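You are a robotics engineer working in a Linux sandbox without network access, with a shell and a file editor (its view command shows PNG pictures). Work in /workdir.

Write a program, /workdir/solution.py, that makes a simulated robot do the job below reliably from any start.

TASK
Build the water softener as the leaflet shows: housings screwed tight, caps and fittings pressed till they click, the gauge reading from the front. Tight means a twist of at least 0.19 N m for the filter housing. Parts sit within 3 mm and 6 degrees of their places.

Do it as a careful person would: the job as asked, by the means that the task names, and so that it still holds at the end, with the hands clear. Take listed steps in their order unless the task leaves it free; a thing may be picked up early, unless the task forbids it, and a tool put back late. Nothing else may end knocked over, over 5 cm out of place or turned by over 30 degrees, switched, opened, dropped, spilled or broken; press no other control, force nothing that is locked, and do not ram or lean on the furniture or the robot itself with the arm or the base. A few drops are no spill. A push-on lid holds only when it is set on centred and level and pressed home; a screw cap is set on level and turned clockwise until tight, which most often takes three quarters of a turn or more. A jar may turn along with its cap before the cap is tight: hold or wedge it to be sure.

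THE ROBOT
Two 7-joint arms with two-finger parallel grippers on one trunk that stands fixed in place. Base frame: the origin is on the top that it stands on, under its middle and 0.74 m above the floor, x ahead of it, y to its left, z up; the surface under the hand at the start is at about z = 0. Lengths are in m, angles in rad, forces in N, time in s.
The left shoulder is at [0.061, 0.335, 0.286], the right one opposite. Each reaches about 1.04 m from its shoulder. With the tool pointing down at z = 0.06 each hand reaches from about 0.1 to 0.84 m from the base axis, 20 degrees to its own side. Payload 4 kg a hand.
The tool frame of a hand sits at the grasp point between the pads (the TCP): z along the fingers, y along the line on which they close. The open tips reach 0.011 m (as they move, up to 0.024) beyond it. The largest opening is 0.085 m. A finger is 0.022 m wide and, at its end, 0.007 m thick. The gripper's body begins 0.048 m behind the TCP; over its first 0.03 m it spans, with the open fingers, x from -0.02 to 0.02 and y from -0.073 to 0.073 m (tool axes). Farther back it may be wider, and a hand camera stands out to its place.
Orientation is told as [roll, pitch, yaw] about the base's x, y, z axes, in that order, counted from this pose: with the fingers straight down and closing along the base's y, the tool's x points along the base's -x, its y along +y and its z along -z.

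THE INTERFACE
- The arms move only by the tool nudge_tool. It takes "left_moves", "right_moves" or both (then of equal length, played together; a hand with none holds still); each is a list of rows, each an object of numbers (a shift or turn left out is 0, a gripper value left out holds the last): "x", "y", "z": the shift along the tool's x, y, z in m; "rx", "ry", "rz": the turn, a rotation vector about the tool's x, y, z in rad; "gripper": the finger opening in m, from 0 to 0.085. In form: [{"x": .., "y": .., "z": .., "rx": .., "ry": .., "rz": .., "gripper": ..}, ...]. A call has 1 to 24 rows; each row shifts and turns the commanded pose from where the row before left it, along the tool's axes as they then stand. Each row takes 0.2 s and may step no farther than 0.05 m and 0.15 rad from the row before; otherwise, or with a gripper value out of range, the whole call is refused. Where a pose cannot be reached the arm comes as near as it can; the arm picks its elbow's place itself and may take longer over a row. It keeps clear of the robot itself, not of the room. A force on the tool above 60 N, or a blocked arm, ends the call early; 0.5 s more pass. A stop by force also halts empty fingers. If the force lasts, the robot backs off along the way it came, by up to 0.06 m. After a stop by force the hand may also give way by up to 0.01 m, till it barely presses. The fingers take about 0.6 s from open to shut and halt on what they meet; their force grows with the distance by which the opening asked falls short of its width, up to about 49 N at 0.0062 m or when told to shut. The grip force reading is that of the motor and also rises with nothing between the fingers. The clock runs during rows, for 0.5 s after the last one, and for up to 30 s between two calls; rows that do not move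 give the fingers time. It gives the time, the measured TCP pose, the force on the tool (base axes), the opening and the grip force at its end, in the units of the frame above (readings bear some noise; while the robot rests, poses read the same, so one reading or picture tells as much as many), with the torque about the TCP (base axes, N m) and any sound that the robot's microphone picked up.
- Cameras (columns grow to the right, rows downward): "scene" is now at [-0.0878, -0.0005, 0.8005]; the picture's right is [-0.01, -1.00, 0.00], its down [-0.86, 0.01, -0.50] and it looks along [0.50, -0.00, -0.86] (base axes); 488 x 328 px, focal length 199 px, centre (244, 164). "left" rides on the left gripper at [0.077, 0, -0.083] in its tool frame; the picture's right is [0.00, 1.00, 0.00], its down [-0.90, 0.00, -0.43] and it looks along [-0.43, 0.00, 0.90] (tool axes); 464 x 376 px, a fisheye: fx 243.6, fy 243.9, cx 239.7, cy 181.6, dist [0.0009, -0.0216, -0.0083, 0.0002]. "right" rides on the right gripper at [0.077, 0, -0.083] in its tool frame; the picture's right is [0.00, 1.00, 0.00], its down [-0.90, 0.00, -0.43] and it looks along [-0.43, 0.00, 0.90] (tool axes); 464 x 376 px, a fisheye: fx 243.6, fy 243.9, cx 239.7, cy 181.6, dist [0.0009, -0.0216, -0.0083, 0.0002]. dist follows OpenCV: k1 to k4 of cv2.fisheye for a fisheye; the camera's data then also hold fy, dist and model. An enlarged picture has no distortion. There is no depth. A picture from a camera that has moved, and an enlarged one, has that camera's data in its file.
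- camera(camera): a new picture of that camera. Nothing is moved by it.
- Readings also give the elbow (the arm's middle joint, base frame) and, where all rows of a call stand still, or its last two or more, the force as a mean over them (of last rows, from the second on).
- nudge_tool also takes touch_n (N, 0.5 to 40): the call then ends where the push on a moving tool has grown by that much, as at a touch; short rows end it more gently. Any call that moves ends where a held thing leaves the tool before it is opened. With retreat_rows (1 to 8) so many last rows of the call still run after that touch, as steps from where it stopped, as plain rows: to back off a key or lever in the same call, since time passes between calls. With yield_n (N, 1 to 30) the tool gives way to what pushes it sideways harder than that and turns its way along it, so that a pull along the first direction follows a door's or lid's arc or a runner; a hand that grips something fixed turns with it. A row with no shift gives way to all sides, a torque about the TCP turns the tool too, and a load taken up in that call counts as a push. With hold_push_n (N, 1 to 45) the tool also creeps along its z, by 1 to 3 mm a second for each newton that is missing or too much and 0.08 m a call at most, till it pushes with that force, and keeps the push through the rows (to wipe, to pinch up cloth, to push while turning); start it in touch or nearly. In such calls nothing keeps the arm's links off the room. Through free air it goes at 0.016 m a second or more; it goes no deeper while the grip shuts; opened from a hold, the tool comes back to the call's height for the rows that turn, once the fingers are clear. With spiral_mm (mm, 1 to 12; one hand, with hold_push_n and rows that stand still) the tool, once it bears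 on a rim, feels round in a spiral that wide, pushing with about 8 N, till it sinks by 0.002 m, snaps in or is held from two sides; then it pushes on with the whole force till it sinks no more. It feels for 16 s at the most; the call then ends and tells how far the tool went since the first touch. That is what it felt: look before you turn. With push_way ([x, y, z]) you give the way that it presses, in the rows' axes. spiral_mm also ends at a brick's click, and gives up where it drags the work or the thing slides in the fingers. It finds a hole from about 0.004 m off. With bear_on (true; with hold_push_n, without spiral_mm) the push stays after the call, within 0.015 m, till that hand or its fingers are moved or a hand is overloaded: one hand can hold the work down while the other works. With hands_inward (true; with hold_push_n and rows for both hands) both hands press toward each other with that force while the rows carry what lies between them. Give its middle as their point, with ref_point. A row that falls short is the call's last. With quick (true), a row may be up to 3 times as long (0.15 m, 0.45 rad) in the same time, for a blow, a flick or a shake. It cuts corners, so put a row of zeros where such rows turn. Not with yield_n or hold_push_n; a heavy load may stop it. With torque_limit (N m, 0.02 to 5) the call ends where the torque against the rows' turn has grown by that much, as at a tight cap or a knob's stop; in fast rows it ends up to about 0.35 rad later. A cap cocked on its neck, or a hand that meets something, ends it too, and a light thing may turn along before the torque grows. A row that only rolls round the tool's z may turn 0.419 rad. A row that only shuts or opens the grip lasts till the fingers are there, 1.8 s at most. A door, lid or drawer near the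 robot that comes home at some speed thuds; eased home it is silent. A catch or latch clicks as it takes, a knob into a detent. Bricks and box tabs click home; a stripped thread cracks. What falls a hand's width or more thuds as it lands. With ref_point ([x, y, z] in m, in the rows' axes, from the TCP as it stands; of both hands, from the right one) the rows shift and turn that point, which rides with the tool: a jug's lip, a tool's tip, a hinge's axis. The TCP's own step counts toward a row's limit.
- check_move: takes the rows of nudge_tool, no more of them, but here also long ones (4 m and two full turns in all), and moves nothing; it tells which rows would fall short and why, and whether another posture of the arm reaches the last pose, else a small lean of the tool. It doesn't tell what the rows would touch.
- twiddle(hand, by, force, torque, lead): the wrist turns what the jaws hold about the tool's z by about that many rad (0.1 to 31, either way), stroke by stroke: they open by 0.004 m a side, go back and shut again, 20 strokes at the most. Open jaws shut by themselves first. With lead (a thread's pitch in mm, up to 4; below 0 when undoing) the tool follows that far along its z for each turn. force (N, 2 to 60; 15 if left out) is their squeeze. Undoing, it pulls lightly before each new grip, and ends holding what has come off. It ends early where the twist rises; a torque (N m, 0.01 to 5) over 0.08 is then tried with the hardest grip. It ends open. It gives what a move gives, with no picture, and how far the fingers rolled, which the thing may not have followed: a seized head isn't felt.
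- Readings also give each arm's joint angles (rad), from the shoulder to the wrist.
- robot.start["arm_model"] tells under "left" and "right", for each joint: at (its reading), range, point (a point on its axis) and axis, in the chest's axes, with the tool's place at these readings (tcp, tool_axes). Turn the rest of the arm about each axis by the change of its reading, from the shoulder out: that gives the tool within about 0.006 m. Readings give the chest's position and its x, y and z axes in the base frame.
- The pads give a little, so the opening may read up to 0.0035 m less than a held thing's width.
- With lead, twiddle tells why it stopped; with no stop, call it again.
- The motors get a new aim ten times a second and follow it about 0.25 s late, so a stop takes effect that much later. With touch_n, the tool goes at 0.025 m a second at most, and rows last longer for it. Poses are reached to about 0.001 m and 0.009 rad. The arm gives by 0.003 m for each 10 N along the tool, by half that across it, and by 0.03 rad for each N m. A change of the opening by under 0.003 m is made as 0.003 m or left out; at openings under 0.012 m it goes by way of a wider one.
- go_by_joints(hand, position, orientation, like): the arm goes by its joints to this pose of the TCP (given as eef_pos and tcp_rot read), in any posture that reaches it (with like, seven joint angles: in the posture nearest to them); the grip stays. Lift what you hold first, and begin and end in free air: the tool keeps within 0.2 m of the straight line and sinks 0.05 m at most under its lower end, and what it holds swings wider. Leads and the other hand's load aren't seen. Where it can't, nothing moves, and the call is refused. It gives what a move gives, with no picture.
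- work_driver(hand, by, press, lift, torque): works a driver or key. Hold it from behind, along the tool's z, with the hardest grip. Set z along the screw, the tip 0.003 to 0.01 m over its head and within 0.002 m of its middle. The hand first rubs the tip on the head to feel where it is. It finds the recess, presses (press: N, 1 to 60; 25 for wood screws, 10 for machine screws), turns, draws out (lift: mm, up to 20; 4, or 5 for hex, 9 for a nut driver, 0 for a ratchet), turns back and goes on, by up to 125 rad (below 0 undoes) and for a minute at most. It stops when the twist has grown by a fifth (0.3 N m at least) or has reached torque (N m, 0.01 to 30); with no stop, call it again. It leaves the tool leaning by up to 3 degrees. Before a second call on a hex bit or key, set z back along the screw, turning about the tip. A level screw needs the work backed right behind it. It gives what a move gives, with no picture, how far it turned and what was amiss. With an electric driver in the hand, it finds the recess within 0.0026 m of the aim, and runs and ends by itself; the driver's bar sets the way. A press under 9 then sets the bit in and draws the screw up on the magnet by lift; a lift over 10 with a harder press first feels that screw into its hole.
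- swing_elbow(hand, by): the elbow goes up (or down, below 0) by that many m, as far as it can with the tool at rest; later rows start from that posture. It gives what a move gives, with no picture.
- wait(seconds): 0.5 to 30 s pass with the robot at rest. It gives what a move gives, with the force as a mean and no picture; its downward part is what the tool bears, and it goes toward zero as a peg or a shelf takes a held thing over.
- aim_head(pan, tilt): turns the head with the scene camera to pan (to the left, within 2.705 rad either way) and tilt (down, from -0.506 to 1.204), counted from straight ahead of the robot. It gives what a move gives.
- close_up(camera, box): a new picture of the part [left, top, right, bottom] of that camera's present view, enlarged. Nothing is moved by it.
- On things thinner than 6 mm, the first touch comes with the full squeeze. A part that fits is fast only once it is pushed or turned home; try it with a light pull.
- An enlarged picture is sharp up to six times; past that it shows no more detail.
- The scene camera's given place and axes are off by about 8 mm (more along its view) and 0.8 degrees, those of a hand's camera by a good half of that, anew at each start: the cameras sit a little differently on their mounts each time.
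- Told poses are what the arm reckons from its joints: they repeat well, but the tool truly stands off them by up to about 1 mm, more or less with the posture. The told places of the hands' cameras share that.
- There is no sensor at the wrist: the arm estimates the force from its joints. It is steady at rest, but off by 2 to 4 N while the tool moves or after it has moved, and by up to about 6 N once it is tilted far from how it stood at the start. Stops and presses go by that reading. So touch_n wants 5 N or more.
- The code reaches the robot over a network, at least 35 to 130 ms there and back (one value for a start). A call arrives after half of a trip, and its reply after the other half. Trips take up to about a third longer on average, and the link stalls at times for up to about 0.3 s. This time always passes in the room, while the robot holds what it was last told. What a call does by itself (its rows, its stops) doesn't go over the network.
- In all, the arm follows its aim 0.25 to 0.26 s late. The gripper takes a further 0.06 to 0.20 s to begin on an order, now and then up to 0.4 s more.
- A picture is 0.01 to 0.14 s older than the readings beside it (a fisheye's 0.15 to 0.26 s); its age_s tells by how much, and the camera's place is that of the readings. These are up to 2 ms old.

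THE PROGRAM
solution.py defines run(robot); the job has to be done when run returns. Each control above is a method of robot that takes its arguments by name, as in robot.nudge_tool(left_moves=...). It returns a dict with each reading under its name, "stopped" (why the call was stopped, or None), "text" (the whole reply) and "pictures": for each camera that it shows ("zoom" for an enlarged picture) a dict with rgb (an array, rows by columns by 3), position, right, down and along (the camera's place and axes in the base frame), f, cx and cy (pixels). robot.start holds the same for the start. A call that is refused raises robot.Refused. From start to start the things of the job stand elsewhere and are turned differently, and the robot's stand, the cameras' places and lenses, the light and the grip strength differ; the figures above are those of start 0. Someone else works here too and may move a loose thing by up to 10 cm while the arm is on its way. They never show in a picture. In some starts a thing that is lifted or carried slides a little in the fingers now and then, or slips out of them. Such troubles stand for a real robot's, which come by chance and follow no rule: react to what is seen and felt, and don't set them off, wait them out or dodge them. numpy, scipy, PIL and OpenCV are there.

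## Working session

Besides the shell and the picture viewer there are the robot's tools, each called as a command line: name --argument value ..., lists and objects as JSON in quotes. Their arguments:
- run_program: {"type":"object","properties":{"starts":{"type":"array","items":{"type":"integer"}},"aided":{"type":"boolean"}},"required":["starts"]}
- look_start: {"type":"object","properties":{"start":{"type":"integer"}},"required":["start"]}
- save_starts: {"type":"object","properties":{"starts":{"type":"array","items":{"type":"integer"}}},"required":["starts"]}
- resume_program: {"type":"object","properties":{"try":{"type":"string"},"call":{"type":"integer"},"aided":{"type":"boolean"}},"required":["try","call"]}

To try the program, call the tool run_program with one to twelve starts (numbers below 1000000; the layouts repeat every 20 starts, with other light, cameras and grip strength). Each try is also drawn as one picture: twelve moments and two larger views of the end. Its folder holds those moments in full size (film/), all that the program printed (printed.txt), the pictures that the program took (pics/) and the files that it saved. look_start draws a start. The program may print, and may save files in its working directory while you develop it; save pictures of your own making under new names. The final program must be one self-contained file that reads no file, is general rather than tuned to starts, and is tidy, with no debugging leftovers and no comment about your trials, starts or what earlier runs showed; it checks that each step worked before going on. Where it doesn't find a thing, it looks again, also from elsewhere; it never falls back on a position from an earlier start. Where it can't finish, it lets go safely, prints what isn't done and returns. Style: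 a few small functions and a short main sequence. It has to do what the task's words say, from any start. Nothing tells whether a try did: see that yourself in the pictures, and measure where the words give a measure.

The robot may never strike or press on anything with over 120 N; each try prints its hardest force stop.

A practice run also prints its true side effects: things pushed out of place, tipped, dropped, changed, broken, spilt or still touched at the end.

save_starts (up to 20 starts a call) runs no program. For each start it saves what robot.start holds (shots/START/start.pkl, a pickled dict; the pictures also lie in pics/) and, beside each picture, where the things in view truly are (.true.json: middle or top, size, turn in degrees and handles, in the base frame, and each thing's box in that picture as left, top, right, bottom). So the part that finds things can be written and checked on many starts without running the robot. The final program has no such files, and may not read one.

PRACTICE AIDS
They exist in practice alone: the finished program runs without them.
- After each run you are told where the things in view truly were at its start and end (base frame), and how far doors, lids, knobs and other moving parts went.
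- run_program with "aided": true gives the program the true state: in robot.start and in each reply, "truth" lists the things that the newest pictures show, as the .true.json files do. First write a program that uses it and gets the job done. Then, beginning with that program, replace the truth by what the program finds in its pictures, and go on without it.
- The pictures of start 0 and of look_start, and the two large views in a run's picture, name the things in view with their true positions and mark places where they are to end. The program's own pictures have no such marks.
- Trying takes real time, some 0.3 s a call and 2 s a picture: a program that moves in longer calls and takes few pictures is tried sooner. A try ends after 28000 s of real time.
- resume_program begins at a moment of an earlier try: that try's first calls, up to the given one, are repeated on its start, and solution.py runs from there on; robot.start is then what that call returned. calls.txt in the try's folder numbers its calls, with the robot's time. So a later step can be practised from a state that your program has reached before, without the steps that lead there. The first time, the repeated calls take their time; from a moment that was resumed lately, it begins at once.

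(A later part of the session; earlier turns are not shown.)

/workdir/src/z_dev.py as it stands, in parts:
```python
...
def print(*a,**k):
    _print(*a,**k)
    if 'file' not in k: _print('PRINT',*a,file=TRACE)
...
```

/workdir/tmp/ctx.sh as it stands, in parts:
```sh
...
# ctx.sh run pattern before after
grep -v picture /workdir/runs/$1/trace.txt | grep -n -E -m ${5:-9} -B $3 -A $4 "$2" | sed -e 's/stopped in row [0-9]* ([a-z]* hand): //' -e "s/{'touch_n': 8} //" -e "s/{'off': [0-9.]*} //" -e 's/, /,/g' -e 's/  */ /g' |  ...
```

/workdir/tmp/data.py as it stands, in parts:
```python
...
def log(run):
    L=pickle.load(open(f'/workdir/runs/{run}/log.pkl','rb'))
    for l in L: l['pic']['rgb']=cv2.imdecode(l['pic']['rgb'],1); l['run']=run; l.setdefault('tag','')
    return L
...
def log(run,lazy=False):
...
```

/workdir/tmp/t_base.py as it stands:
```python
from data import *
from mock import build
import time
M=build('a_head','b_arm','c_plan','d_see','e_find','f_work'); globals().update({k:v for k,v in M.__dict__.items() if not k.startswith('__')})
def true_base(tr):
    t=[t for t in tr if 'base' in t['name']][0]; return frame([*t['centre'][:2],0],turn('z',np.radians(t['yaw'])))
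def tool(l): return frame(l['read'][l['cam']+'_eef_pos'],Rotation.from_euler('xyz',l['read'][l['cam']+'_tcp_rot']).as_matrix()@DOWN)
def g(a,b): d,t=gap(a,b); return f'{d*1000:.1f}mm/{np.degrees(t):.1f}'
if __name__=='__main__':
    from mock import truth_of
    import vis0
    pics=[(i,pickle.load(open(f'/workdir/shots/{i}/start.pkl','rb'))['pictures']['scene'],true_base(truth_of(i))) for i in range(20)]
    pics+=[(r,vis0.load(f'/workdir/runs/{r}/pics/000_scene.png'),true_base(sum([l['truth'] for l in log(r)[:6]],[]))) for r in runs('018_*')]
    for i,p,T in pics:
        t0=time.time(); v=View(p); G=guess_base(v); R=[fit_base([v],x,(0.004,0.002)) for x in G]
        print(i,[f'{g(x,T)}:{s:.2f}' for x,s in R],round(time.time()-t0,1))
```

```bash
cd /workdir && grep -n "examine inlet" runs/024_start0/trace.txt | head -14 | cut -c1-150; grep -n "examine filter" runs/024_start0/trace.txt | head -6 | cut -c1-150;  echo; grep -n "examine inlet" runs/024_start8/trace.txt | head -8 | cut -c1-150; grep -n "examine filter" runs/024_start8/trace.txt | head -6 | cut -c1-150; echo; sed -n 1674,1780p runs/024_start8/trace.txt | grep -v -E "picture|grip<approach" | sed -e 's/stopped in row [0-9]* ([a-z]* hand): //' -e "s/{'touch_n': 8} //" -e "s/{'off': [0-9.]*} //" -e 's/, /,/g' -e 's/  */ /g' | cut -c1-190
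```

```text
65:    examine inlet nipple 1 0.14 NONE [ 0.7252 -0.266   0.0125] tilt 90 | err 327.2 109.0 3.5 true tilt 90
67:    examine inlet nipple 1 0.16 NONE [ 0.7252 -0.2615  0.0125] tilt 90 | err 327.2 113.5 3.5 true tilt 90
69:    examine inlet nipple 1 0.16 NONE [ 0.7253 -0.2608  0.0125] tilt 90 | err 327.3 114.2 3.5 true tilt 90
71:    examine inlet nipple 1 0.14 NONE [ 0.7283 -0.2522  0.0125] tilt 90 | err 330.3 122.8 3.5 true tilt 90
73:    examine inlet nipple 1 0.17 NONE [ 0.7262 -0.258   0.0125] tilt 90 | err 328.2 117.0 3.5 true tilt 90
75:    examine inlet nipple 1 0.15 NONE [ 0.7251 -0.2611  0.0125] tilt 90 | err 327.1 113.9 3.5 true tilt 90
77:    examine inlet nipple 1 0.15 NONE [ 0.7251 -0.2616  0.0125] tilt 90 | err 327.1 113.4 3.5 true tilt 90
98:    examine inlet nipple 1 0.15 NONE [ 0.7268 -0.2586  0.0125] tilt 90 | err 328.8 116.4 3.5 true tilt 90
100:    examine inlet nipple 1 0.15 NONE [ 0.7268 -0.2581  0.0125] tilt 90 | err 328.8 116.9 3.5 true tilt 90
102:    examine inlet nipple 1 0.14 NONE [ 0.7268 -0.2586  0.0125] tilt 90 | err 328.8 116.4 3.5 true tilt 90
114:    examine inlet nipple 1 0.14 NONE [ 0.7237 -0.2585  0.0125] tilt 90 | err 325.7 116.5 3.5 true tilt 90
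116:    examine inlet nipple 1 0.15 NONE [ 0.7232 -0.258   0.0125] tilt 90 | err 325.2 117.0 3.5 true tilt 90
118:    examine inlet nipple 1 0.14 NONE [ 0.7235 -0.2577  0.0125] tilt 90 | err 325.5 117.3 3.5 true tilt 90
120:    examine inlet nipple 1 0.14 NONE [ 0.7228 -0.2577  0.0125] tilt 90 | err 324.8 117.3 3.5 true tilt 90
43:    examine filter housing 1 0.71  [ 0.6601 -0.3075  0.0595] tilt 0 | err -1.9 1.5 -0.5 true tilt 0
45:    examine filter housing 1 0.31 NONE [ 0.748  -0.2635  0.0595] tilt 0 | err -2.0 1.5 -0.5 true tilt 0
47:    examine filter housing 1 0.32 NONE [ 0.7485 -0.263   0.0595] tilt 0 | err -1.5 2.0 -0.5 true tilt 0
50:    examine filter housing 1 0.45  [ 0.4519 -0.3466  0.033 ] tilt 90 | err -210.1 -37.6 -27.0 true tilt 0
53:    examine filter housing 1 0.70  [ 0.7284 -0.3702  0.0595] tilt 0 | err -1.6 1.8 -0.5 true tilt 0
1451:    examine filter housing 1 0.22 NONE [ 0.4224 -0.3661  0.033 ] tilt 90 | err -239.6 -57.1 -27.0 true tilt 0

60:    examine inlet nipple 1 0.16 NONE [ 0.4633 -0.2817  0.0125] tilt 90 | err 232.3 -157.7 3.5 true tilt 90
62:    examine inlet nipple 1 0.16 NONE [ 0.4608 -0.2807  0.0125] tilt 90 | err 229.8 -156.7 3.5 true tilt 90
81:    examine inlet nipple 1 0.14 NONE [ 0.4725 -0.2378  0.0125] tilt 90 | err 241.5 -113.8 3.5 true tilt 90
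83:    examine inlet nipple 1 0.14 NONE [ 0.4728 -0.2378  0.0125] tilt 90 | err 241.8 -113.8 3.5 true tilt 90
85:    examine inlet nipple 1 0.14 NONE [ 0.4728 -0.2378  0.0125] tilt 90 | err 241.8 -113.8 3.5 true tilt 90
94:    examine inlet nipple 1 0.17 NONE [ 0.4565 -0.2787  0.0125] tilt 90 | err 225.5 -154.7 3.5 true tilt 90
96:    examine inlet nipple 1 0.17 NONE [ 0.455  -0.2782  0.0125] tilt 90 | err 224.0 -154.2 3.5 true tilt 90
101:    examine inlet nipple 1 0.13 NONE [ 0.475  -0.2413  0.0125] tilt 90 | err 244.0 -117.3 3.5 true tilt 90
42:    examine filter housing 1 0.68  [ 0.398  -0.3427  0.0595] tilt 0 | err -1.0 -0.7 -0.5 true tilt 0
44:    examine filter housing 1 0.77  [ 0.3754 -0.2534  0.0595] tilt 0 | err -0.6 -0.4 -0.5 true tilt 0
47:    examine filter housing 1 0.59  [ 0.23   -0.1708  0.033 ] tilt 90 | err -146.0 82.2 -27.0 true tilt 0
1540:    examine filter housing 1 0.32  [ 0.2291 -0.2109  0.033 ] tilt 90 | err -146.9 42.1 -27.0 true tilt 0
1543:    examine filter housing 2 0.15 NONE [ 0.2256 -0.2109  0.033 ] tilt 90 | err -150.4 42.1 -27.0 true tilt 0
1552:    examine filter housing 1 0.79  [ 0.4715 -0.2631  0.0595] tilt 0 | err -1.5 0.9 -0.5 true tilt 0

== plan inlet nipple right aside cost 10.5 width 0.017 lean 0.75 0.82 [0.3949 0.3904 0.004 ] cpu 171
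1910 2455.2 L swing<travel<make_room<go [0.1598,0.5032,0.2997] [-0.005,0.004,2.095] F [2.0,-0.7,0.0] w 0.0835 0.1 
1911 2456.0 R slide<travel<go<approach [0.4184,0.1173,0.2006] [-0.002,-0.002,-2.618] F [-0.5,1.6,-1.6] w 0.0 38.5 
1912 2458.3 R swing<travel<go<approach [0.2398,-0.1249,0.2008] [-0.002,-0.745,-3.095] F [-1.7,1.4,-1.1] w 0.0 38.5 
1913 2459.4 R slide<travel<go<approach [0.239,-0.1244,0.1002] [0.0,-0.754,-3.093] F [-0.5,0.4,-0.1] w 0.0 38.9 
 examine inlet nipple 1 0.39 [ 0.232 -0.1248 0.0125] tilt 90 | err 1.0 -0.8 3.5 true tilt 90
PRINT inlet nipple: it needs another grasp
1917 2462.9 R grip<recover [0.2391,-0.1244,0.1006] [0.0,-0.753,-3.093] F [-0.3,0.7,-0.2] w 0.0428 0.0 
1918 2464.2 R slide<rise<recover [0.2395,-0.125,0.1615] [-0.001,-0.749,-3.093] F [-2.0,0.9,-0.8] w 0.0428 0.0 
== plan inlet nipple left aside cost 18.6 width 0.017 lean 0.45 1.12 [ 0.398 -0.3427 0.004 ] cpu 172
1919 2468.1 R swing<travel<make_room<go [0.2328,-0.43,0.3001] [-0.004,-0.002,-3.142] F [1.0,1.4,-0.7] w 0.0428 0.0 
1920 2475.4 L swing<travel<go<approach [0.2338,-0.1236,0.1268] [0.018,-0.437,-0.03] F [8.2,5.5,9.7] w 0.0848 5.9 
1921 2476.2 L slide<travel<go<approach [0.2366,-0.1243,0.1202] [0.031,-0.431,-0.044] F [14.3,5.8,34.8] w 0.0848 2.4 
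 examine inlet nipple 1 0.13 NONE [ 0.2118 -0.1 0.0125] tilt 90 | err 18.8 117.0 3.5 true tilt 90
PRINT inlet nipple: it is no longer where it was
1925 2481.2 L grip<recover [0.2342,-0.1265,0.1109] [0.019,-0.431,-0.037] F [-0.2,-1.6,-1.2] w 0.0439 0.0 
1926 2482.6 L slide<rise<recover [0.2284,-0.1234,0.1623] [0.0,-0.45,-0.007] F [0.3,-1.3,-0.5] w 0.0439 0.2 
1927 2485.2 L swing<travel<go<outlook [0.147,-0.077,0.2604] [0.0,0.0,1.047] F [0.5,-0.4,0.1] w 0.0439 0.0 
 examine inlet nipple 1 0.47 [ 0.1955 -0.219 0.0125] tilt 90 | err 2.5 -2.0 3.5 true tilt 90
== plan inlet nipple right aside cost 11.5 width 0.017 lean 0.75 0.82 [0.3949 0.3904 0.004 ] cpu 175
1932 2496.9 L swing<travel<make_room<go [-0.1831,0.1898,0.3002] [0.0,0.0,1.051] F [0.3,-0.6,-0.1] w 0.0439 0.2 
1933 2502.3 R swing<travel<go<approach [0.2035,-0.209,0.1125] [0.002,-0.571,-1.334] F [32.6,-10.4,37.0] w 0.0428 0.0 
 examine inlet nipple 1 0.51 [ 0.1938 -0.219 0.0125] tilt 90 | err 0.8 -2.0 3.5 true tilt 90
1937 2505.2 R slide<approach<pick [0.2011,-0.2084,0.1119] [-0.007,-0.561,-1.314] F [0.6,0.6,-1.3] w 0.0308 0.1 STOP touch 
PRINT inlet nipple: the hand did not get round it
1938 2506.1 R grip<recover [0.2012,-0.2087,0.1124] [-0.009,-0.566,-1.31] F [3.7,-0.1,0.2] w 0.0428 0.0 
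1939 2507.7 R slide<rise<recover [0.2006,-0.2085,0.1721] [-0.007,-0.576,-1.304] F [1.1,1.0,-2.5] w 0.0428 0.0 
== plan inlet nipple right aside cost 22.0 width 0.043 lean 0.3 0.3 [ 0.4088 -0.3241 0.0125] cpu 181
1940 2515.4 R swing<travel<go<approach [0.1951,-0.2188,0.1067] [0.0,-0.297,-2.782] F [-0.4,0.4,-1.2] w 0.0428 0.0 
 examine inlet nipple 1 0.61 [ 0.1947 -0.2158 0.0125] tilt 90 | err 1.7 1.2 3.5 true tilt 90
1944 2520.4 R slide<approach<pick [0.1946,-0.2158,0.0613] [0.0,-0.302,-2.774] F [0.3,1.1,-0.1] w 0.0569 0.0 
 examine inlet nipple 2 0.53 [ 0.1924 -0.2167 0.0085] tilt 90 | err -0.6 0.3 -0.5 true tilt 90
1947 2523.8 R slide<approach<pick [0.1924,-0.2162,0.0334] [0.002,-0.304,-2.8] F [-0.4,0.7,-0.5] w 0.0569 0.1 
1948 2525.0 R grip<pick [0.1925,-0.2162,0.0335] [0.002,-0.304,-2.8] F [-0.4,0.8,-0.5] w 0.0428 49.9 
1949 2526.0 R slide<rise<pick [0.1929,-0.2164,0.0634] [0.002,-0.302,-2.8] F [-0.2,1.0,-2.0] w 0.0428 50.3 
1950 2526.8 R slide<travel<set_down [0.1929,-0.2164,0.0828] [0.002,-0.304,-2.8] F [0.6,1.1,-1.4] w 0.0428 50.4 
1951 2531.8 R swing<travel<set_down [0.3984,-0.3424,0.0822] [0.0,-0.304,-0.527] F [-0.1,1.6,-0.8] w 0.0428 50.0 
1952 2532.7 R slide<travel<set_down [0.398,-0.3419,0.0677] [0.0,-0.304,-0.527] F [1.6,0.4,-0.2] w 0.0428 49.7 
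 hold inlet nipple sunk 0 [ 0.3979 -0.3425 0.0424] tilt 90 | err -0.1 -0.5 -0.6 true tilt 90
1955 2537.5 R slide<lower<set_down [0.3982,-0.3428,0.0375] [0.002,-0.305,-0.521] F [-0.6,1.6,-0.7] w 0.0428 50.1 STOP touch 
1956 2538.5 R grip<release<set_down [0.3983,-0.3428,0.0374] [0.002,-0.305,-0.521] F [-0.7,1.4,-1.7] w 0.0569 0.0 
1957 2540.2 R slide<rise<set_down [0.3981,-0.3428,0.087] [0.002,-0.305,-0.52] F [-0.1,1.4,-1.0] w 0.0569 0.0 
== plan inlet nipple right aside cost 14.2 width 0.017 lean 0.45 1.12 [0.3953 0.4641 0.004 ] cpu 183
1958 2548.8 R swing<travel<go<approach [0.3961,-0.345,0.1023] [-0.005,-0.45,1.051] F [-0.4,1.7,0.6] w 0.0569 0.0 
 examine inlet nipple 1 0.49 [ 0.4064 -0.3425 0.0125] tilt 90 | err 1.4 3.5 -0.5 true tilt 90
1962 2554.0 R slide<approach<pick [0.406,-0.3443,0.0573] [0.002,-0.447,1.056] F [-0.3,1.4,1.5] w 0.0308 0.0 
 examine inlet nipple 2 0.43 [ 0.4067 -0.3417 0.0125] tilt 90 | err 1.7 4.3 -0.5 true tilt 90
1965 2557.4 R slide<approach<pick [0.4059,-0.3436,0.0319] [0.009,-0.454,1.046] F [1.3,2.0,1.0] w 0.0308 0.0 
1966 2558.5 R grip<pick [0.4058,-0.3436,0.0317] [0.01,-0.454,1.046] F [1.2,2.0,0.9] w 0.0167 44.1 
1967 2559.5 R slide<rise<pick [0.4055,-0.344,0.062] [0.01,-0.454,1.046] F [0.0,2.4,0.1] w 0.0167 43.9 
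1968 2561.1 R slide<travel<set_down [0.406,-0.3442,0.1975] [0.009,-0.454,1.047] F [-0.2,3.3,0.0] w 0.0167 44.4 
1969 2566.6 R swing<travel<set_down [0.3953,0.0518,0.1973] [-0.579,0.223,2.562] F [0.3,1.8,0.9] w 0.0164 43.7 
1970 2575.4 R swing<travel<set_down [0.385,0.4483,0.1975] [0.0,1.114,-2.107] F [0.5,2.3,1.8] w 0.0164 44.1 
1971 2576.7 R slide<travel<set_down [0.3852,0.4484,0.0582] [0.0,1.117,-2.105] F [0.7,3.1,3.1] w 0.0164 44.1 
 hold inlet nipple sunk 0 [0.3948 0.4643 0.0556] tilt 0 | err -0.2 -0.7 -4.4 true tilt 0
1974 2581.7 R slide<lower<set_down [0.3863,0.449,0.0241] [0.0,1.129,-2.102] F [1.1,3.6,7.1] w 0.0164 44.1 
1975 2582.6 R grip<release<set_down [0.3851,0.4492,0.024] [0.0,1.124,-2.102] F [-0.1,4.0,6.9] w 0.0304 0.0 
1976 2583.8 R slide<rise<set_down [0.3853,0.4482,0.0702] [0.0,1.115,-2.101] F [0.7,3.9,2.7] w 0.0304 0.2 
== plan inlet nipple left final cost 6.1 width 0.017 lean 0.0 0.0 [0.2166 0.0382 0.034 ] cpu 184
1977 2585.0 R slide<travel<make_room<go [0.3852,0.4476,0.1095] [-0.002,1.115,-2.101] F [1.0,3.3,2.4] w 0.0304 0.1 
1978 2588.7 R swing<travel<make_room<go [0.3626,0.0585,0.2055] [0.47,0.366,-1.41] F [-0.5,3.1,0.7] w 0.0304 0.0 
1979 2595.1 R swing<travel<make_room<go [0.3397,-0.3301,0.2998] [0.004,-0.002,-1.047] F [-0.3,1.6,0.2] w 0.0304 0.2 
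1980 2606.8 L swing<travel<go<approach [0.3947,0.4642,0.1331] [0.0,0.005,1.567] F [0.0,-1.0,-0.2] w 0.0439 0.1 
1981 2607.5 L slide<travel<go<approach [0.3948,0.4639,0.1122] [0.002,0.005,1.567] F [1.1,-0.6,0.8] w 0.0439 0.0 
 examine inlet nipple 1 0.63 [0.3998 0.4625 0.0255] tilt 0 | err -1.2 0.5 -0.5 true tilt 0
1985 2612.3 L slide<approach<pick [0.4,0.4634,0.0675] [0.002,-0.005,1.576] F [-0.2,-0.4,1.3] w 0.0311 0.0 
 examine inlet nipple 2 0.64 [0.3997 0.4626 0.0255] tilt 0 | err -1.3 0.6 -0.5 true tilt 0
1988 2615.4 L slide<approach<pick [0.3991,0.4624,0.043] [0.0,0.003,1.567] F [0.7,-0.8,0.3] w 0.0311 0.0 
1989 2617.0 L grip<pick [0.3992,0.4624,0.043] [0.0,0.003,1.567] F [0.6,-0.7,0.4] w 0.0164 50.9 
1990 2618.0 L slide<rise<pick [0.399,0.4623,0.073] [0.0,0.003,1.567] F [0.3,-0.1,-1.9] w 0.0164 50.4 
1991 2619.6 L slide<travel<insert [0.3988,0.4621,0.2132] [0.0,0.003,1.567] F [1.0,0.0,-1.1] w 0.0164 51.0 
1992 2624.0 L swing<travel<insert [0.2165,0.0378,0.2127] [0.0,0.003,1.353] F [1.5,0.4,-1.1] w 0.0164 50.5 
1993 2625.1 L slide<travel<insert [0.2165,0.0378,0.1114] [0.0,0.003,1.346] F [-0.5,-1.4,-0.1] w 0.0164 50.4 
 refine 1 marks 0 off 0.0 mm 0.0 [0.3297 0.0859] 2.4 | true [0.23,-0.096] -4.0
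1996 2627.1 L slide<travel<go<tour [0.2164,0.038,0.132] [0.0,0.003,1.346] F [0.2,-1.1,-1.1] w 0.0164 50.4 
1997 2630.1 L swing<travel<go<tour [0.3572,0.1337,0.2804] [0.002,0.002,2.616] F [-0.1,-1.2,-0.7] w 0.0164 50.6 
2000 2633.0 L swing<travel<go<tour [0.3021,0.0379,0.2797] [0.002,0.002,2.615] F [0.7,0.7,-0.7] w 0.0164 50.7 
2003 2642.5 L swing<travel<go<tour [0.3299,0.0307,0.28] [0.0,0.004,0.004] F [-0.4,0.2,-0.5] w 0.0164 50.9 
2006 2645.1 L swing<travel<go<tour [0.3294,0.1414,0.2802] [-0.002,0.004,0.006] F [-0.3,-1.4,0.0] w 0.0164 50.4 
 refine 4 marks 0 off 0.0 mm 0.0 [0.3587 0.1649] -1.2 | true [0.23,-0.096] -4.0
PRINT inlet nipple: the base is not to be seen
2009 2647.8 L slide<rise<recover [0.3293,0.141,0.3087] [-0.002,0.004,0.004] F [-0.1,-0.7,-0.8] w 0.0164 50.9 
2010 2650.8 L swing<travel<go<recover [0.3943,0.3905,0.0726] [-0.002,0.004,0.78] F [0.0,-0.4,0.3] w 0.0164 50.4 
```

View /workdir/runs/024_start8/film.png

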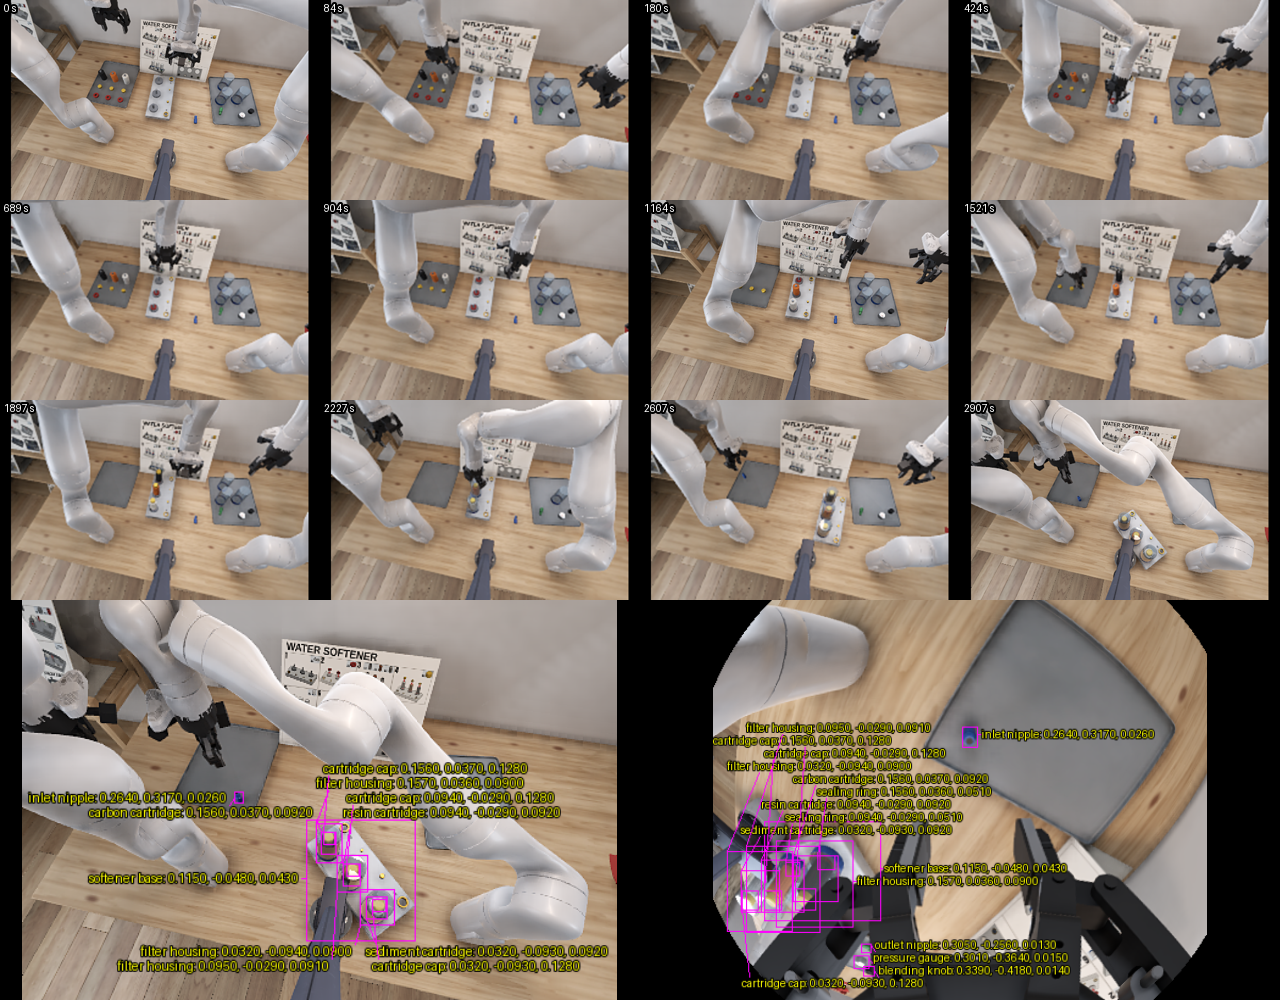

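```bash
cd /workdir && cat tmp/dbg2.py | head -40; sed -n 707,985p runs/024_start3/trace.txt | grep -v -E "picture|grip<approach|go<outlook" | sed -e 's/stopped in row [0-9]* ([a-z]* hand): //' -e "s/{'touch_n': 8} //" -e "s/{'off': [0-9.]*} //" -e 's/, /,/g' -e 's/  */ /g' | cut -c1-190 | awk '!/examine blending knob 1 0.[0-4]. NONE/ || NR<12'
```

```text
from t_base import *
import types
KINDS={k.name:k for k,_ in STEPS}
r=types.SimpleNamespace(start=pickle.load(open('/workdir/shots/2/start.pkl','rb'))); arms=[Arm(r,'right'),Arm(r,'left')]
tb=Table(); tb.base=frame((0.433,-0.192,0),turn('z',np.radians(-175)))
tb.spots=[np.array([*p,0.004]) for p in [(0.177,-0.014),(0.269,0.078),(0.124,0.039),(0.216,0.131),(0.071,0.092),(0.163,0.184),(0.221,0.03),(0.685,-0.311),(0.168,0.083),(0.754,-0.373),(0.115,0.136),(0.773,-0.266)]]
tb.things=[Thing(k,tb.base@frame(s),True) for k,s in STEPS[:12]]+[Thing(GAUGE,frame((0.684,-0.445,0.004))),Thing(KNOB,frame((0.7465,-0.467,0.004)))]
th=Thing(INLET,resting(INLET,(0.687,-0.311,0.004),[0.0],LYING)[0]); tb.things.append(th)
for h in HEADINGS[::2]:
    th.pose=resting(INLET,(0.687,-0.311,0.004),[h],LYING)[0]; w,P=grasps(th)[0]
    c,_=rate(arms[0],tb,P,opening(w),HOVER,th); lean=np.arccos(np.clip(-P[:,2,2],-1,1))
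    ps=[plan_move(arms,tb,th,resting(INLET,s,HEADINGS[::2],0),0.03) for s in free_spots(tb,th)]
    print(round(h,2),np.isfinite(c).sum(),len(c),[round(float(p.cost)) if p else None for p in ps])
th.pose=resting(INLET,(0.687,-0.311,0.004),[0],LYING)[0]; t0=time.time(); p=next_move(arms,tb,th,STEPS[12][1]); print(p.cost,p.width,p.goal,time.time()-t0)
== plan blending knob left final cost 10.2 width 0.026 lean 0.15 0.15 [0.5033 0.1591 0.034 ] cpu 47
698 1200.7 R swing<travel<make_room<go [-0.1132,-0.2306,0.2996] [0.0,0.0,2.094] F [1.4,-0.2,-0.3] w 0.0719 0.0 
699 1201.7 L slide<travel<go<approach [0.5545,0.2136,0.1651] [0.003,0.0,2.883] F [-1.9,0.3,0.6] w 0.0 40.3 
700 1205.5 L swing<travel<go<approach [0.0745,-0.1746,0.1652] [0.003,-0.15,2.621] F [-1.1,-1.1,0.7] w 0.0 40.9 
701 1206.5 L slide<travel<go<approach [0.0752,-0.1747,0.1045] [0.003,-0.152,2.621] F [-1.5,0.1,1.1] w 0.0 40.3 
 examine blending knob 1 0.40 NONE [ 0.0551 -0.1586 0.017 ] tilt 90 | err 12.1 -15.6 0.0 true tilt 90
PRINT blending knob: it is no longer where it was
705 1210.1 L grip<recover [0.0751,-0.1744,0.1055] [0.003,-0.152,2.621] F [-0.5,-0.3,0.3] w 0.0519 0.1 
706 1211.2 L slide<rise<recover [0.0756,-0.1747,0.1652] [0.003,-0.152,2.621] F [-1.9,-0.8,0.0] w 0.0519 0.1 
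709 1214.1 R swing<travel<make_room<go [-0.2108,-0.2573,0.3003] [-0.002,0.0,2.094] F [0.5,0.9,1.0] w 0.0719 0.0 
 examine blending knob 1 0.01 NONE [ 0.2245 -0.0905 0.017 ] tilt 90 | err 181.5 52.5 0.0 true tilt 90
713 1218.9 R swing<travel<make_room<go [-0.1127,-0.2296,0.3005] [0.002,-0.001,2.092] F [1.2,-0.6,0.3] w 0.0719 0.1 
 examine blending knob 1 0.62 NONE [ 0.0435 -0.1415 0.017 ] tilt 90 | err 0.5 1.5 0.0 true tilt 90
 examine blending knob 1 0.62 NONE [ 0.0435 -0.1415 0.017 ] tilt 90 | err 0.5 1.5 -0.0 true tilt 90
 examine blending knob 1 0.62 NONE [ 0.0435 -0.1415 0.017 ] tilt 90 | err 0.5 1.5 -0.0 true tilt 90
 examine blending knob 1 0.58 NONE [ 0.044 -0.1425 0.017 ] tilt 90 | err 1.0 0.5 -0.0 true tilt 90
800 1291.5 L swing<travel<make_room<go [0.5597,0.3304,0.2998] [-0.003,-0.004,3.142] F [-0.7,-1.0,1.1] w 0.0519 0.0 
 examine blending knob 1 0.68 [ 0.0435 -0.1426 0.017 ] tilt 90
== plan blending knob right aside cost 21.6 width 0.02 lean 0.45 0.45 [ 0.2189 -0.1064 0.017 ] cpu 56
804 1304.5 R swing<travel<go<approach [0.0464,-0.1405,0.113] [0.002,-0.45,-2.553] F [1.2,0.2,0.9] w 0.0719 0.1 
 examine blending knob 1 0.62 [ 0.044 -0.1429 0.017 ] tilt 90
PRINT blending knob: it needs another grasp
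808 1308.0 R grip<recover [0.0464,-0.1405,0.1129] [0.002,-0.45,-2.553] F [1.3,0.3,0.9] w 0.046 0.1 
809 1309.4 R slide<rise<recover [0.0469,-0.141,0.1736] [0.002,-0.448,-2.553] F [0.8,-0.2,0.7] w 0.046 0.0 
== plan blending knob left aside cost 20.3 width 0.026 lean 0.75 0.82 [0.6486 0.4007 0.004 ] cpu 57
810 1314.5 R swing<travel<make_room<go [-0.0817,-0.189,0.2998] [-0.002,0.003,-2.093] F [1.0,-0.8,0.8] w 0.046 0.1 
811 1317.1 L swing<travel<go<approach [0.3082,0.0864,0.2008] [0.087,-0.363,2.712] F [-1.0,-1.3,1.2] w 0.0519 0.1 
812 1319.8 L swing<travel<go<approach [0.0567,-0.1569,0.1011] [0.002,-0.749,2.314] F [0.1,0.0,-0.3] w 0.0519 0.1 
 examine blending knob 1 0.74 [ 0.0434 -0.1436 0.017 ] tilt 90
PRINT blending knob: it needs another grasp
816 1322.9 L grip<recover [0.0567,-0.157,0.1011] [0.003,-0.749,2.314] F [0.2,-0.3,-0.3] w 0.0519 0.0 
817 1323.9 L slide<rise<recover [0.057,-0.1575,0.1231] [0.004,-0.747,2.314] F [-2.0,-0.2,-0.2] w 0.0519 0.0 {'left hand out of reach,approached as far as the arm can': 'row 2 (row 2: the arm
== plan blending knob left aside cost 18.4 width 0.026 lean 0.3 1.27 [0.6486 0.4007 0.004 ] cpu 58
818 1325.5 R swing<travel<make_room<go [-0.0816,-0.1889,0.2996] [-0.002,0.002,-2.094] F [1.2,-0.6,0.6] w 0.046 0.0 
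819 1328.0 L swing<travel<go<approach [0.0502,-0.1516,0.102] [0.0,-0.299,2.243] F [-0.6,-1.3,1.1] w 0.0519 0.0 
 examine blending knob 1 0.93 [ 0.044 -0.1443 0.017 ] tilt 90
823 1333.0 L slide<approach<pick [0.0501,-0.1525,0.0564] [0.0,-0.3,2.234] F [-0.6,-1.1,1.2] w 0.04 0.2 
 examine blending knob 2 0.90 [ 0.0441 -0.1444 0.017 ] tilt 90
PRINT blending knob: it needs another grasp
826 1335.2 L grip<recover [0.0501,-0.1526,0.0566] [0.0,-0.3,2.234] F [-0.6,-1.0,1.2] w 0.0519 0.1 
827 1336.6 L slide<rise<recover [0.0499,-0.1523,0.117] [0.0,-0.299,2.234] F [-1.2,-0.5,1.3] w 0.0519 0.1 
== plan blending knob right aside cost 21.9 width 0.02 lean 0.45 0.45 [ 0.2189 -0.0891 0.017 ] cpu 64
828 1346.0 L swing<travel<make_room<go [0.2533,0.2786,0.3005] [0.004,-0.004,-3.138] F [-2.2,-1.6,-0.3] w 0.0519 0.0 
829 1349.5 R swing<travel<go<approach [0.0468,-0.1423,0.1129] [0.002,-0.45,-2.496] F [0.2,-0.2,2.2] w 0.046 0.0 
 examine blending knob 1 0.62 [ 0.0445 -0.1435 0.017 ] tilt 90
833 1354.2 R slide<approach<pick [0.0475,-0.1409,0.069] [0.002,-0.452,-2.486] F [-0.8,-1.3,1.8] w 0.0341 0.1 
 examine blending knob 2 0.61 [ 0.0411 -0.1462 0.013 ] tilt 90
836 1357.7 R slide<approach<pick [0.0436,-0.1432,0.0392] [-0.004,-0.45,-2.445] F [1.9,-1.2,2.2] w 0.0341 0.1 
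837 1358.7 R grip<pick [0.0436,-0.1433,0.0392] [-0.004,-0.45,-2.445] F [2.1,-1.1,2.1] w 0.02 47.9 
838 1359.7 R slide<rise<pick [0.0431,-0.1441,0.0693] [-0.003,-0.448,-2.445] F [-0.4,0.0,0.6] w 0.02 47.8 
839 1360.4 R slide<travel<set_down [0.0434,-0.1435,0.089] [-0.003,-0.448,-2.445] F [-0.5,-1.4,1.2] w 0.02 48.4 
840 1362.2 R swing<travel<set_down [0.2277,-0.0958,0.0895] [0.005,-0.45,-2.618] F [-1.0,-0.7,1.3] w 0.02 47.9 
841 1363.0 R slide<travel<set_down [0.2266,-0.0959,0.0725] [0.005,-0.45,-2.618] F [-0.2,-2.2,-0.6] w 0.02 48.7 
 hold blending knob sunk 0 [ 0.2235 -0.0978 0.0468] tilt 90
844 1368.1 R slide<lower<set_down [0.2282,-0.0955,0.039] [-0.003,-0.449,-2.615] F [-0.1,0.3,1.8] w 0.02 48.5 STOP touch 
845 1369.1 R grip<release<set_down [0.2282,-0.0955,0.039] [-0.003,-0.449,-2.615] F [0.0,0.2,1.1] w 0.0341 0.1 
846 1370.2 R slide<rise<set_down [0.2282,-0.0953,0.089] [-0.003,-0.447,-2.615] F [0.5,-1.4,-1.3] w 0.0341 0.0 
== plan blending knob right aside cost 14.6 width 0.026 lean 0.45 1.12 [0.6041 0.4434 0.004 ] cpu 66
 REFUSED swing<travel<make_room<go left {'position': [-0.182,0.19,0.3],'orientation': [0.0,0.0,1.047],'like': [2.618,-0.046,-0.0,1.929,0.0,1.258,-0.523]} it found no way there; nothing moved
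847 1374.6 L swing<travel<make_room<go [0.2046,0.1644,0.3018] [0.0,-0.002,2.617] F [-1.5,1.3,-0.9] w 0.0519 0.0 
848 1376.6 L swing<travel<make_room<go [0.0908,0.0923,0.3026] [0.0,-0.002,2.1] F [-0.7,-0.6,0.3] w 0.0519 0.1 
 REFUSED swing<travel<make_room<go left {'position': [-0.056,0.097,0.302],'orientation': [0.0,-0.001,1.571],'like': [2.031,-0.096,0.004,1.968,0.0,1.269,-0.457]} it found no way there; nothin
PRINT blending knob: the arm did not get there
849 1377.7 R grip<recover [0.2282,-0.0953,0.0888] [-0.003,-0.449,-2.615] F [0.4,-1.6,-1.1] w 0.046 0.1 
850 1379.0 R slide<rise<recover [0.2285,-0.0953,0.149] [-0.004,-0.445,-2.614] F [-0.4,-1.0,-0.2] w 0.046 0.0 
== plan blending knob right aside cost 15.0 width 0.026 lean 0.45 1.12 [0.6041 0.4434 0.004 ] cpu 68
851 1384.4 L swing<travel<make_room<go [-0.1829,0.1902,0.3003] [0.002,0.0,1.046] F [-1.7,-0.8,1.4] w 0.0519 0.0 
852 1387.4 R swing<travel<go<approach [0.2312,-0.1099,0.1023] [-0.006,-0.45,2.098] F [0.5,-0.5,1.5] w 0.046 0.0 
 examine blending knob 1 0.91 [ 0.2289 -0.095 0.017 ] tilt 90
856 1392.3 R slide<approach<pick [0.2347,-0.1069,0.0568] [0.005,-0.454,2.079] F [2.0,-1.5,2.3] w 0.04 0.1 
 examine blending knob 2 0.91 [ 0.2289 -0.095 0.017 ] tilt 90
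859 1395.4 R slide<approach<pick [0.2364,-0.1071,0.032] [0.003,-0.445,2.079] F [-0.8,1.1,1.3] w 0.04 0.2 
860 1396.5 R grip<pick [0.236,-0.107,0.032] [0.003,-0.445,2.079] F [1.6,-0.4,2.6] w 0.0253 44.7 
861 1397.5 R slide<rise<pick [0.2354,-0.1069,0.0624] [0.003,-0.445,2.079] F [0.6,-0.6,0.9] w 0.0253 44.7 
862 1399.0 R slide<travel<set_down [0.2354,-0.1063,0.2183] [0.002,-0.445,2.079] F [1.3,-0.5,-0.1] w 0.0253 44.7 
863 1402.4 R swing<travel<set_down [0.4132,0.165,0.2179] [-0.159,0.349,2.805] F [0.8,-0.2,-1.3] w 0.0253 44.4 
864 1405.7 R swing<travel<set_down [0.5911,0.4359,0.2177] [0.003,1.126,-2.616] F [0.6,0.0,1.3] w 0.0253 44.2 
865 1407.9 R slide<travel<set_down [0.5913,0.4349,0.0572] [0.002,1.124,-2.618] F [-0.4,0.1,1.1] w 0.0253 44.3 
 hold blending knob sunk 0 [0.6044 0.4422 0.0428] tilt 0
868 1412.6 R slide<lower<set_down [0.5922,0.4372,0.0288] [0.004,1.132,-2.618] F [-0.2,-3.0,6.9] w 0.0253 44.3 
869 1414.8 R grip<release<set_down [0.5919,0.4383,0.0298] [-0.002,1.126,-2.623] F [0.6,-2.3,1.5] w 0.0392 0.0 
870 1415.9 R slide<rise<set_down [0.5906,0.4372,0.0736] [-0.003,1.124,-2.623] F [1.8,0.1,0.7] w 0.0392 0.1 
== plan blending knob left final cost 6.0 width 0.026 lean 0.0 0.0 [0.5033 0.1591 0.034 ] cpu 68
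871 1418.2 R slide<travel<make_room<go [0.5908,0.4359,0.333] [-0.003,1.124,-2.623] F [-0.6,0.2,0.2] w 0.0392 0.0 
872 1422.3 R swing<travel<make_room<go [0.4217,0.0781,0.3324] [-0.459,0.398,2.178] F [1.0,-0.1,-0.1] w 0.0392 0.1 
873 1425.4 R swing<travel<make_room<go [0.2529,-0.2784,0.3322] [-0.004,-0.005,1.047] F [1.0,-0.1,0.7] w 0.0392 0.0 
874 1426.2 R slide<travel<make_room<go [0.2521,-0.2782,0.3001] [0.002,0.0,1.049] F [1.1,-0.3,4.2] w 0.0392 0.1 
875 1433.5 L swing<travel<go<approach [0.6039,0.4439,0.1033] [0.003,-0.003,-2.882] F [-2.8,-0.9,1.1] w 0.0519 0.0 
PRINT blending knob: it is no longer where it was
879 1436.9 L grip<recover [0.604,0.4439,0.1037] [0.003,-0.003,-2.882] F [-2.4,-0.6,0.6] w 0.0519 0.0 
880 1438.2 L slide<rise<recover [0.604,0.4438,0.164] [0.003,-0.001,-2.882] F [-2.9,0.0,0.2] w 0.0519 0.0 
 examine blending knob 1 0.86 [0.6681 0.4995 0.014 ] tilt 0
== plan blending knob left final cost 2.3 width 0.026 lean 0.0 0.0 [0.5033 0.1591 0.034 ] cpu 69
886 1445.4 L swing<travel<go<approach [0.6687,0.4988,0.1038] [0.002,0.0,3.142] F [-1.8,-0.4,1.5] w 0.0519 0.1 
 examine blending knob 1 0.87 [0.6686 0.4976 0.014 ] tilt 0
890 1451.1 L slide<approach<pick [0.6684,0.4971,0.0587] [0.002,0.0,3.142] F [-2.2,-0.1,1.6] w 0.04 0.0 
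 examine blending knob 2 0.88 [0.6686 0.4976 0.014 ] tilt 0
893 1454.2 L slide<approach<pick [0.6682,0.4982,0.0332] [-0.007,-0.002,3.141] F [-1.6,0.7,1.9] w 0.04 0.0 
894 1455.4 L grip<pick [0.6683,0.4983,0.0334] [-0.007,0.0,3.141] F [-1.7,0.6,2.2] w 0.026 46.1 
895 1456.4 L slide<rise<pick [0.668,0.4978,0.0632] [-0.007,-0.002,3.141] F [-1.6,0.5,-0.8] w 0.026 46.3 
896 1457.4 L slide<travel<insert [0.6676,0.4976,0.1229] [-0.007,-0.002,3.141] F [-1.9,-1.0,0.4] w 0.026 46.2 
897 1459.0 L swing<travel<insert [0.6481,0.3689,0.1269] [-0.004,0.003,2.897] F [-0.8,-1.2,1.8] w 0.026 46.6 STOP stopped (left hand): the force on the tool passed its limit at 103 N (the rea
898 1460.0 L swing<travel<insert [0.6266,0.313,0.1305] [-0.007,0.007,2.777] F [4.0,9.2,4.7] w 0.026 46.1 
899 1461.1 L swing<travel<insert [0.5921,0.2656,0.1321] [-0.004,0.007,2.653] F [-1.3,22.3,9.6] w 0.026 45.2 
900 1462.2 L swing<travel<insert [0.5525,0.2183,0.1334] [0.0,0.012,2.522] F [-2.2,28.6,15.8] w 0.026 45.1 
901 1463.2 L swing<travel<insert [0.5086,0.176,0.1301] [-0.003,0.007,2.389] F [1.3,26.7,15.4] w 0.026 45.6 
902 1464.0 L slide<travel<insert [0.5088,0.175,0.1288] [0.021,0.031,2.379] F [-7.9,31.2,51.1] w 0.026 45.9 
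 refine 1 marks 0 off 0.0 mm 0.0 [0.4446 0.1595] 46.6 | true [0.452,0.04] 45.0
905 1466.3 L slide<travel<go<tour [0.5093,0.1751,0.1492] [0.021,0.03,2.377] F [-0.6,-1.3,0.0] w 0.026 45.8 
906 1468.5 L swing<travel<go<tour [0.4588,0.2127,0.2801] [0.0,0.0,2.88] F [-1.9,-1.0,0.1] w 0.026 46.0 
909 1471.1 L swing<travel<go<tour [0.4299,0.1065,0.2799] [0.0,0.0,2.878] F [-1.0,0.1,0.1] w 0.026 46.2 
912 1480.7 L swing<travel<go<tour [0.4587,0.1069,0.2798] [-0.002,0.0,0.265] F [-2.2,0.0,1.5] w 0.026 46.5 
915 1483.2 L swing<travel<go<tour [0.4297,0.2127,0.2799] [-0.002,0.0,0.265] F [-1.1,-1.2,0.8] w 0.026 46.2 
 refine 4 marks 8 off 0.3 mm 0.0 [0.4519 0.0404] 45.1 | true [0.452,0.04] 45.0
918 1492.6 L swing<travel<insert [0.5106,0.0389,0.1823] [-0.007,0.0,2.358] F [-2.3,-0.6,1.6] w 0.026 46.2 
919 1493.7 L slide<travel<insert [0.5099,0.0389,0.1021] [-0.007,0.002,2.358] F [-2.4,-0.5,2.2] w 0.026 45.8 
 hold blending knob sunk 0 [0.5102 0.0388 0.0831] tilt 0
922 1495.9 L slide<insert [0.5109,0.038,0.1025] [-0.007,0.0,2.358] F [-2.3,-0.3,0.6] w 0.026 46.3 
923 1499.5 L slide<lower<insert [0.5107,0.0384,0.072] [-0.007,0.0,2.358] F [-1.9,-0.3,2.0] w 0.026 45.9 STOP touch 
924 1516.7 L push<insert {'hold_push_n': 12,'spiral_mm': 4} [0.5109,0.0387,0.0722] [-0.002,0.011,2.354] F [-4.0,-2.9,8.7] w 0.026 46.3 {'the left tool went since the first touch': '[-0.0001,
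925 1518.4 L push<insert {'hold_push_n': 2} [0.5104,0.0416,0.0722] [-0.005,0.003,2.356] F [-2.7,-0.5,4.1] w 0.026 46.7 
PRINT blending knob: it did not go on to its seat
926 1519.4 L slide<rise<recover [0.5103,0.0411,0.1006] [-0.005,0.003,2.356] F [-2.3,0.1,0.0] w 0.026 46.1 
927 1520.2 L slide<travel<go<recover [0.5105,0.041,0.1234] [-0.005,0.002,2.356] F [-1.7,0.0,0.3] w 0.026 45.6 
928 1522.5 L swing<travel<go<recover [0.6432,0.2988,0.1235] [-0.005,0.002,-2.882] F [-1.9,-0.5,0.7] w 0.026 46.2 
929 1523.4 L slide<travel<go<recover [0.6435,0.2987,0.0637] [-0.009,0.004,-2.881] F [-2.6,-0.1,1.5] w 0.026 46.4 
930 1527.6 L slide<lower<recover [0.6432,0.2987,0.0293] [-0.01,0.002,-2.881] F [-1.0,-0.1,1.7] w 0.026 46.2 STOP touch 
931 1528.6 L grip<release<recover [0.6432,0.2987,0.0292] [-0.01,0.002,-2.881] F [-0.8,-0.1,0.9] w 0.0407 0.0 
932 1529.5 L grip<recover [0.6432,0.2987,0.0292] [-0.01,0.002,-2.881] F [-0.6,-0.2,1.0] w 0.0528 0.1 
933 1530.7 L slide<rise<recover [0.6425,0.2987,0.0891] [-0.01,0.002,-2.881] F [-0.8,-0.6,0.2] w 0.0528 0.1 
== plan blending knob left final cost 2.6 width 0.026 lean 0.0 0.0 [0.5106 0.0384 0.034 ] cpu 70
934 1531.7 L swing<travel<go<approach [0.6432,0.2985,0.1036] [-0.001,0.0,-2.881] F [-2.6,-0.3,0.1] w 0.0528 0.0 
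 examine blending knob 1 0.89 [0.6455 0.2998 0.014 ] tilt 0
938 1536.8 L slide<approach<pick [0.6452,0.2989,0.0589] [-0.001,0.0,-2.881] F [-0.6,-0.8,0.7] w 0.0407 0.1 
 examine blending knob 2 0.88 [0.6458 0.2998 0.014 ] tilt 0
941 1540.1 L slide<approach<pick [0.6458,0.2998,0.0324] [-0.001,0.0,-2.881] F [-2.4,-0.4,2.1] w 0.0407 0.1 
942 1541.2 L grip<pick [0.6458,0.3003,0.0325] [0.005,0.0,-2.877] F [-2.1,0.4,0.4] w 0.026 47.4 
943 1542.3 L slide<rise<pick [0.6457,0.3003,0.0633] [0.005,0.0,-2.877] F [-1.1,-0.6,1.1] w 0.026 47.6 
944 1543.3 L slide<travel<insert [0.6459,0.3003,0.1231] [0.003,-0.002,-2.877] F [-1.6,-0.7,-1.1] w 0.026 47.9 
945 1545.6 L swing<travel<insert [0.5105,0.038,0.124] [0.003,0.0,2.356] F [-2.4,-0.1,0.4] w 0.026 47.6 
946 1546.4 L slide<travel<insert [0.5112,0.0385,0.1014] [0.003,0.0,2.359] F [-2.1,-0.8,-0.1] w 0.026 47.4 
 refine 1 marks 4 off 0.9 mm 0.1 [0.4519 0.0396] 45.2 | true [0.452,0.04] 45.0
 hold blending knob sunk 0 [0.5107 0.0386 0.083 ] tilt 0
951 1549.9 L slide<insert [0.511,0.0373,0.1013] [0.003,0.0,2.367] F [-1.7,0.7,-0.4] w 0.026 47.8 
952 1553.1 L slide<lower<insert [0.5109,0.0371,0.0755] [0.003,0.0,2.367] F [-2.1,-0.6,2.6] w 0.026 47.8 STOP touch 
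953 1570.2 L push<insert {'hold_push_n': 12,'spiral_mm': 4} [0.5112,0.037,0.0755] [0.012,0.003,2.362] F [-4.4,-1.1,9.1] w 0.026 47.5 {'the left tool went since the first touch': '[0.0001,0.0
954 1572.0 L push<insert {'hold_push_n': 2} [0.5113,0.0405,0.0753] [0.009,-0.002,2.361] F [-2.3,-2.2,1.2] w 0.026 47.8 
PRINT blending knob: it did not go on to its seat
955 1573.0 L slide<rise<recover [0.5116,0.0401,0.1043] [0.009,-0.002,2.361] F [-0.3,-1.2,1.0] w 0.026 47.2 
956 1573.8 L slide<travel<go<recover [0.5115,0.0401,0.123] [0.009,-0.002,2.361] F [-1.7,0.6,-0.8] w 0.026 47.4 
957 1576.2 L swing<travel<go<recover [0.6439,0.2987,0.1227] [0.002,0.001,-2.875] F [-2.4,-0.6,0.5] w 0.026 47.4 
958 1577.1 L slide<travel<go<recover [0.6439,0.2986,0.063] [0.002,0.002,-2.877] F [-0.6,-0.6,1.2] w 0.026 47.9 
959 1580.9 L slide<lower<recover [0.644,0.2987,0.0326] [0.0,0.002,-2.877] F [-2.6,-0.2,2.0] w 0.026 47.7 STOP touch 
960 1582.1 L grip<release<recover [0.644,0.2986,0.0324] [0.0,0.0,-2.877] F [-2.1,-0.2,1.4] w 0.0396 0.2 
961 1583.0 L grip<recover [0.6433,0.2981,0.0321] [0.005,0.0,-2.878] F [-1.7,0.2,0.8] w 0.0517 0.0 
962 1584.2 L slide<rise<recover [0.6438,0.2988,0.0932] [0.007,0.0,-2.878] F [-2.0,-0.1,-0.4] w 0.0517 0.1 
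PRINT Stopped,as the blending knob could not be fitted. Not done: blending knob,pressure gauge.
963 1586.4 L slide<rise [0.6429,0.2996,0.2393] [0.007,0.0,-2.878] F [-2.1,0.7,-0.5] w 0.0517 0.1 
real 2231.802615880966 cpu 70.710146148
```

```bash
cd /workdir/tmp && cat > t_moved.py <<'E'
from data import *
for r in sys.argv[1:]:
    L=log(r,True); last={}
    for l in L:
        for t in l['truth']:
            n=t['name']
            if 'base' in n or 'tray' in n or 'leaflet' in n or 'gauge' in n or 'knob' in n:
                key=n+(str(t['size']) if 'tray' in n else ''); c=np.array(t['centre'])
                if 'tray' in n:
                    prev=[k for k in last if k.startswith(n) and np.linalg.norm(last[k][0]-c)<0.2]; key=prev[0] if prev else n+str(len(last))
                if key in last and (np.linalg.norm(c-last[key][0])>0.006): print(r,n,'calls',last[key][1],'->',l['n'],last[key][0].round(3),c.round(3),t['yaw'])
                last[key]=(c,l['n'])
E
python t_moved.py $(cd ../runs; ls -d 024_*) | grep -v -E "gauge|knob"; python t_moved.py 024_start3 | grep -E "gauge|knob" | head -4
```

```text
024_start11 softener base calls 378 -> 395 [0.41 0.15 0.04] [0.57 0.27 0.05] -100.0
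024_start11 softener base calls 764 -> 773 [0.57 0.27 0.05] [0.59 0.3  0.05] -93.0
024_start11 parts tray calls 752 -> 773 [0.68 0.36 0.01] [0.7  0.4  0.01] -130.0
024_start3 parts tray calls 653 -> 704 [ 0.18 -0.16  0.01] [ 0.17 -0.15  0.01] -133.0
024_start3 softener base calls 867 -> 878 [0.45 0.16 0.04] [0.59 0.23 0.04] 38.0
024_start3 softener base calls 892 -> 904 [0.59 0.23 0.04] [0.45 0.04 0.04] 45.0
024_start8 softener base calls 1916 -> 1924 [0.33 0.09 0.04] [ 0.27 -0.1   0.04] 1.0
024_start8 softener base calls 1931 -> 1936 [ 0.27 -0.1   0.04] [ 0.23 -0.1   0.04] -4.0
024_start8 softener base calls 2058 -> 2064 [ 0.23 -0.1   0.04] [ 0.12 -0.05  0.04] 44.0
024_start3 pressure gauge calls 653 -> 661 [ 0.09 -0.11  0.01] [ 0.07 -0.09  0.01] -138.0
024_start3 blending knob calls 653 -> 661 [ 0.07 -0.17  0.01] [ 0.04 -0.14  0.02] -142.0
024_start3 pressure gauge calls 892 -> 904 [ 0.07 -0.09  0.01] [ 0.05 -0.09  0.01] -147.0
```

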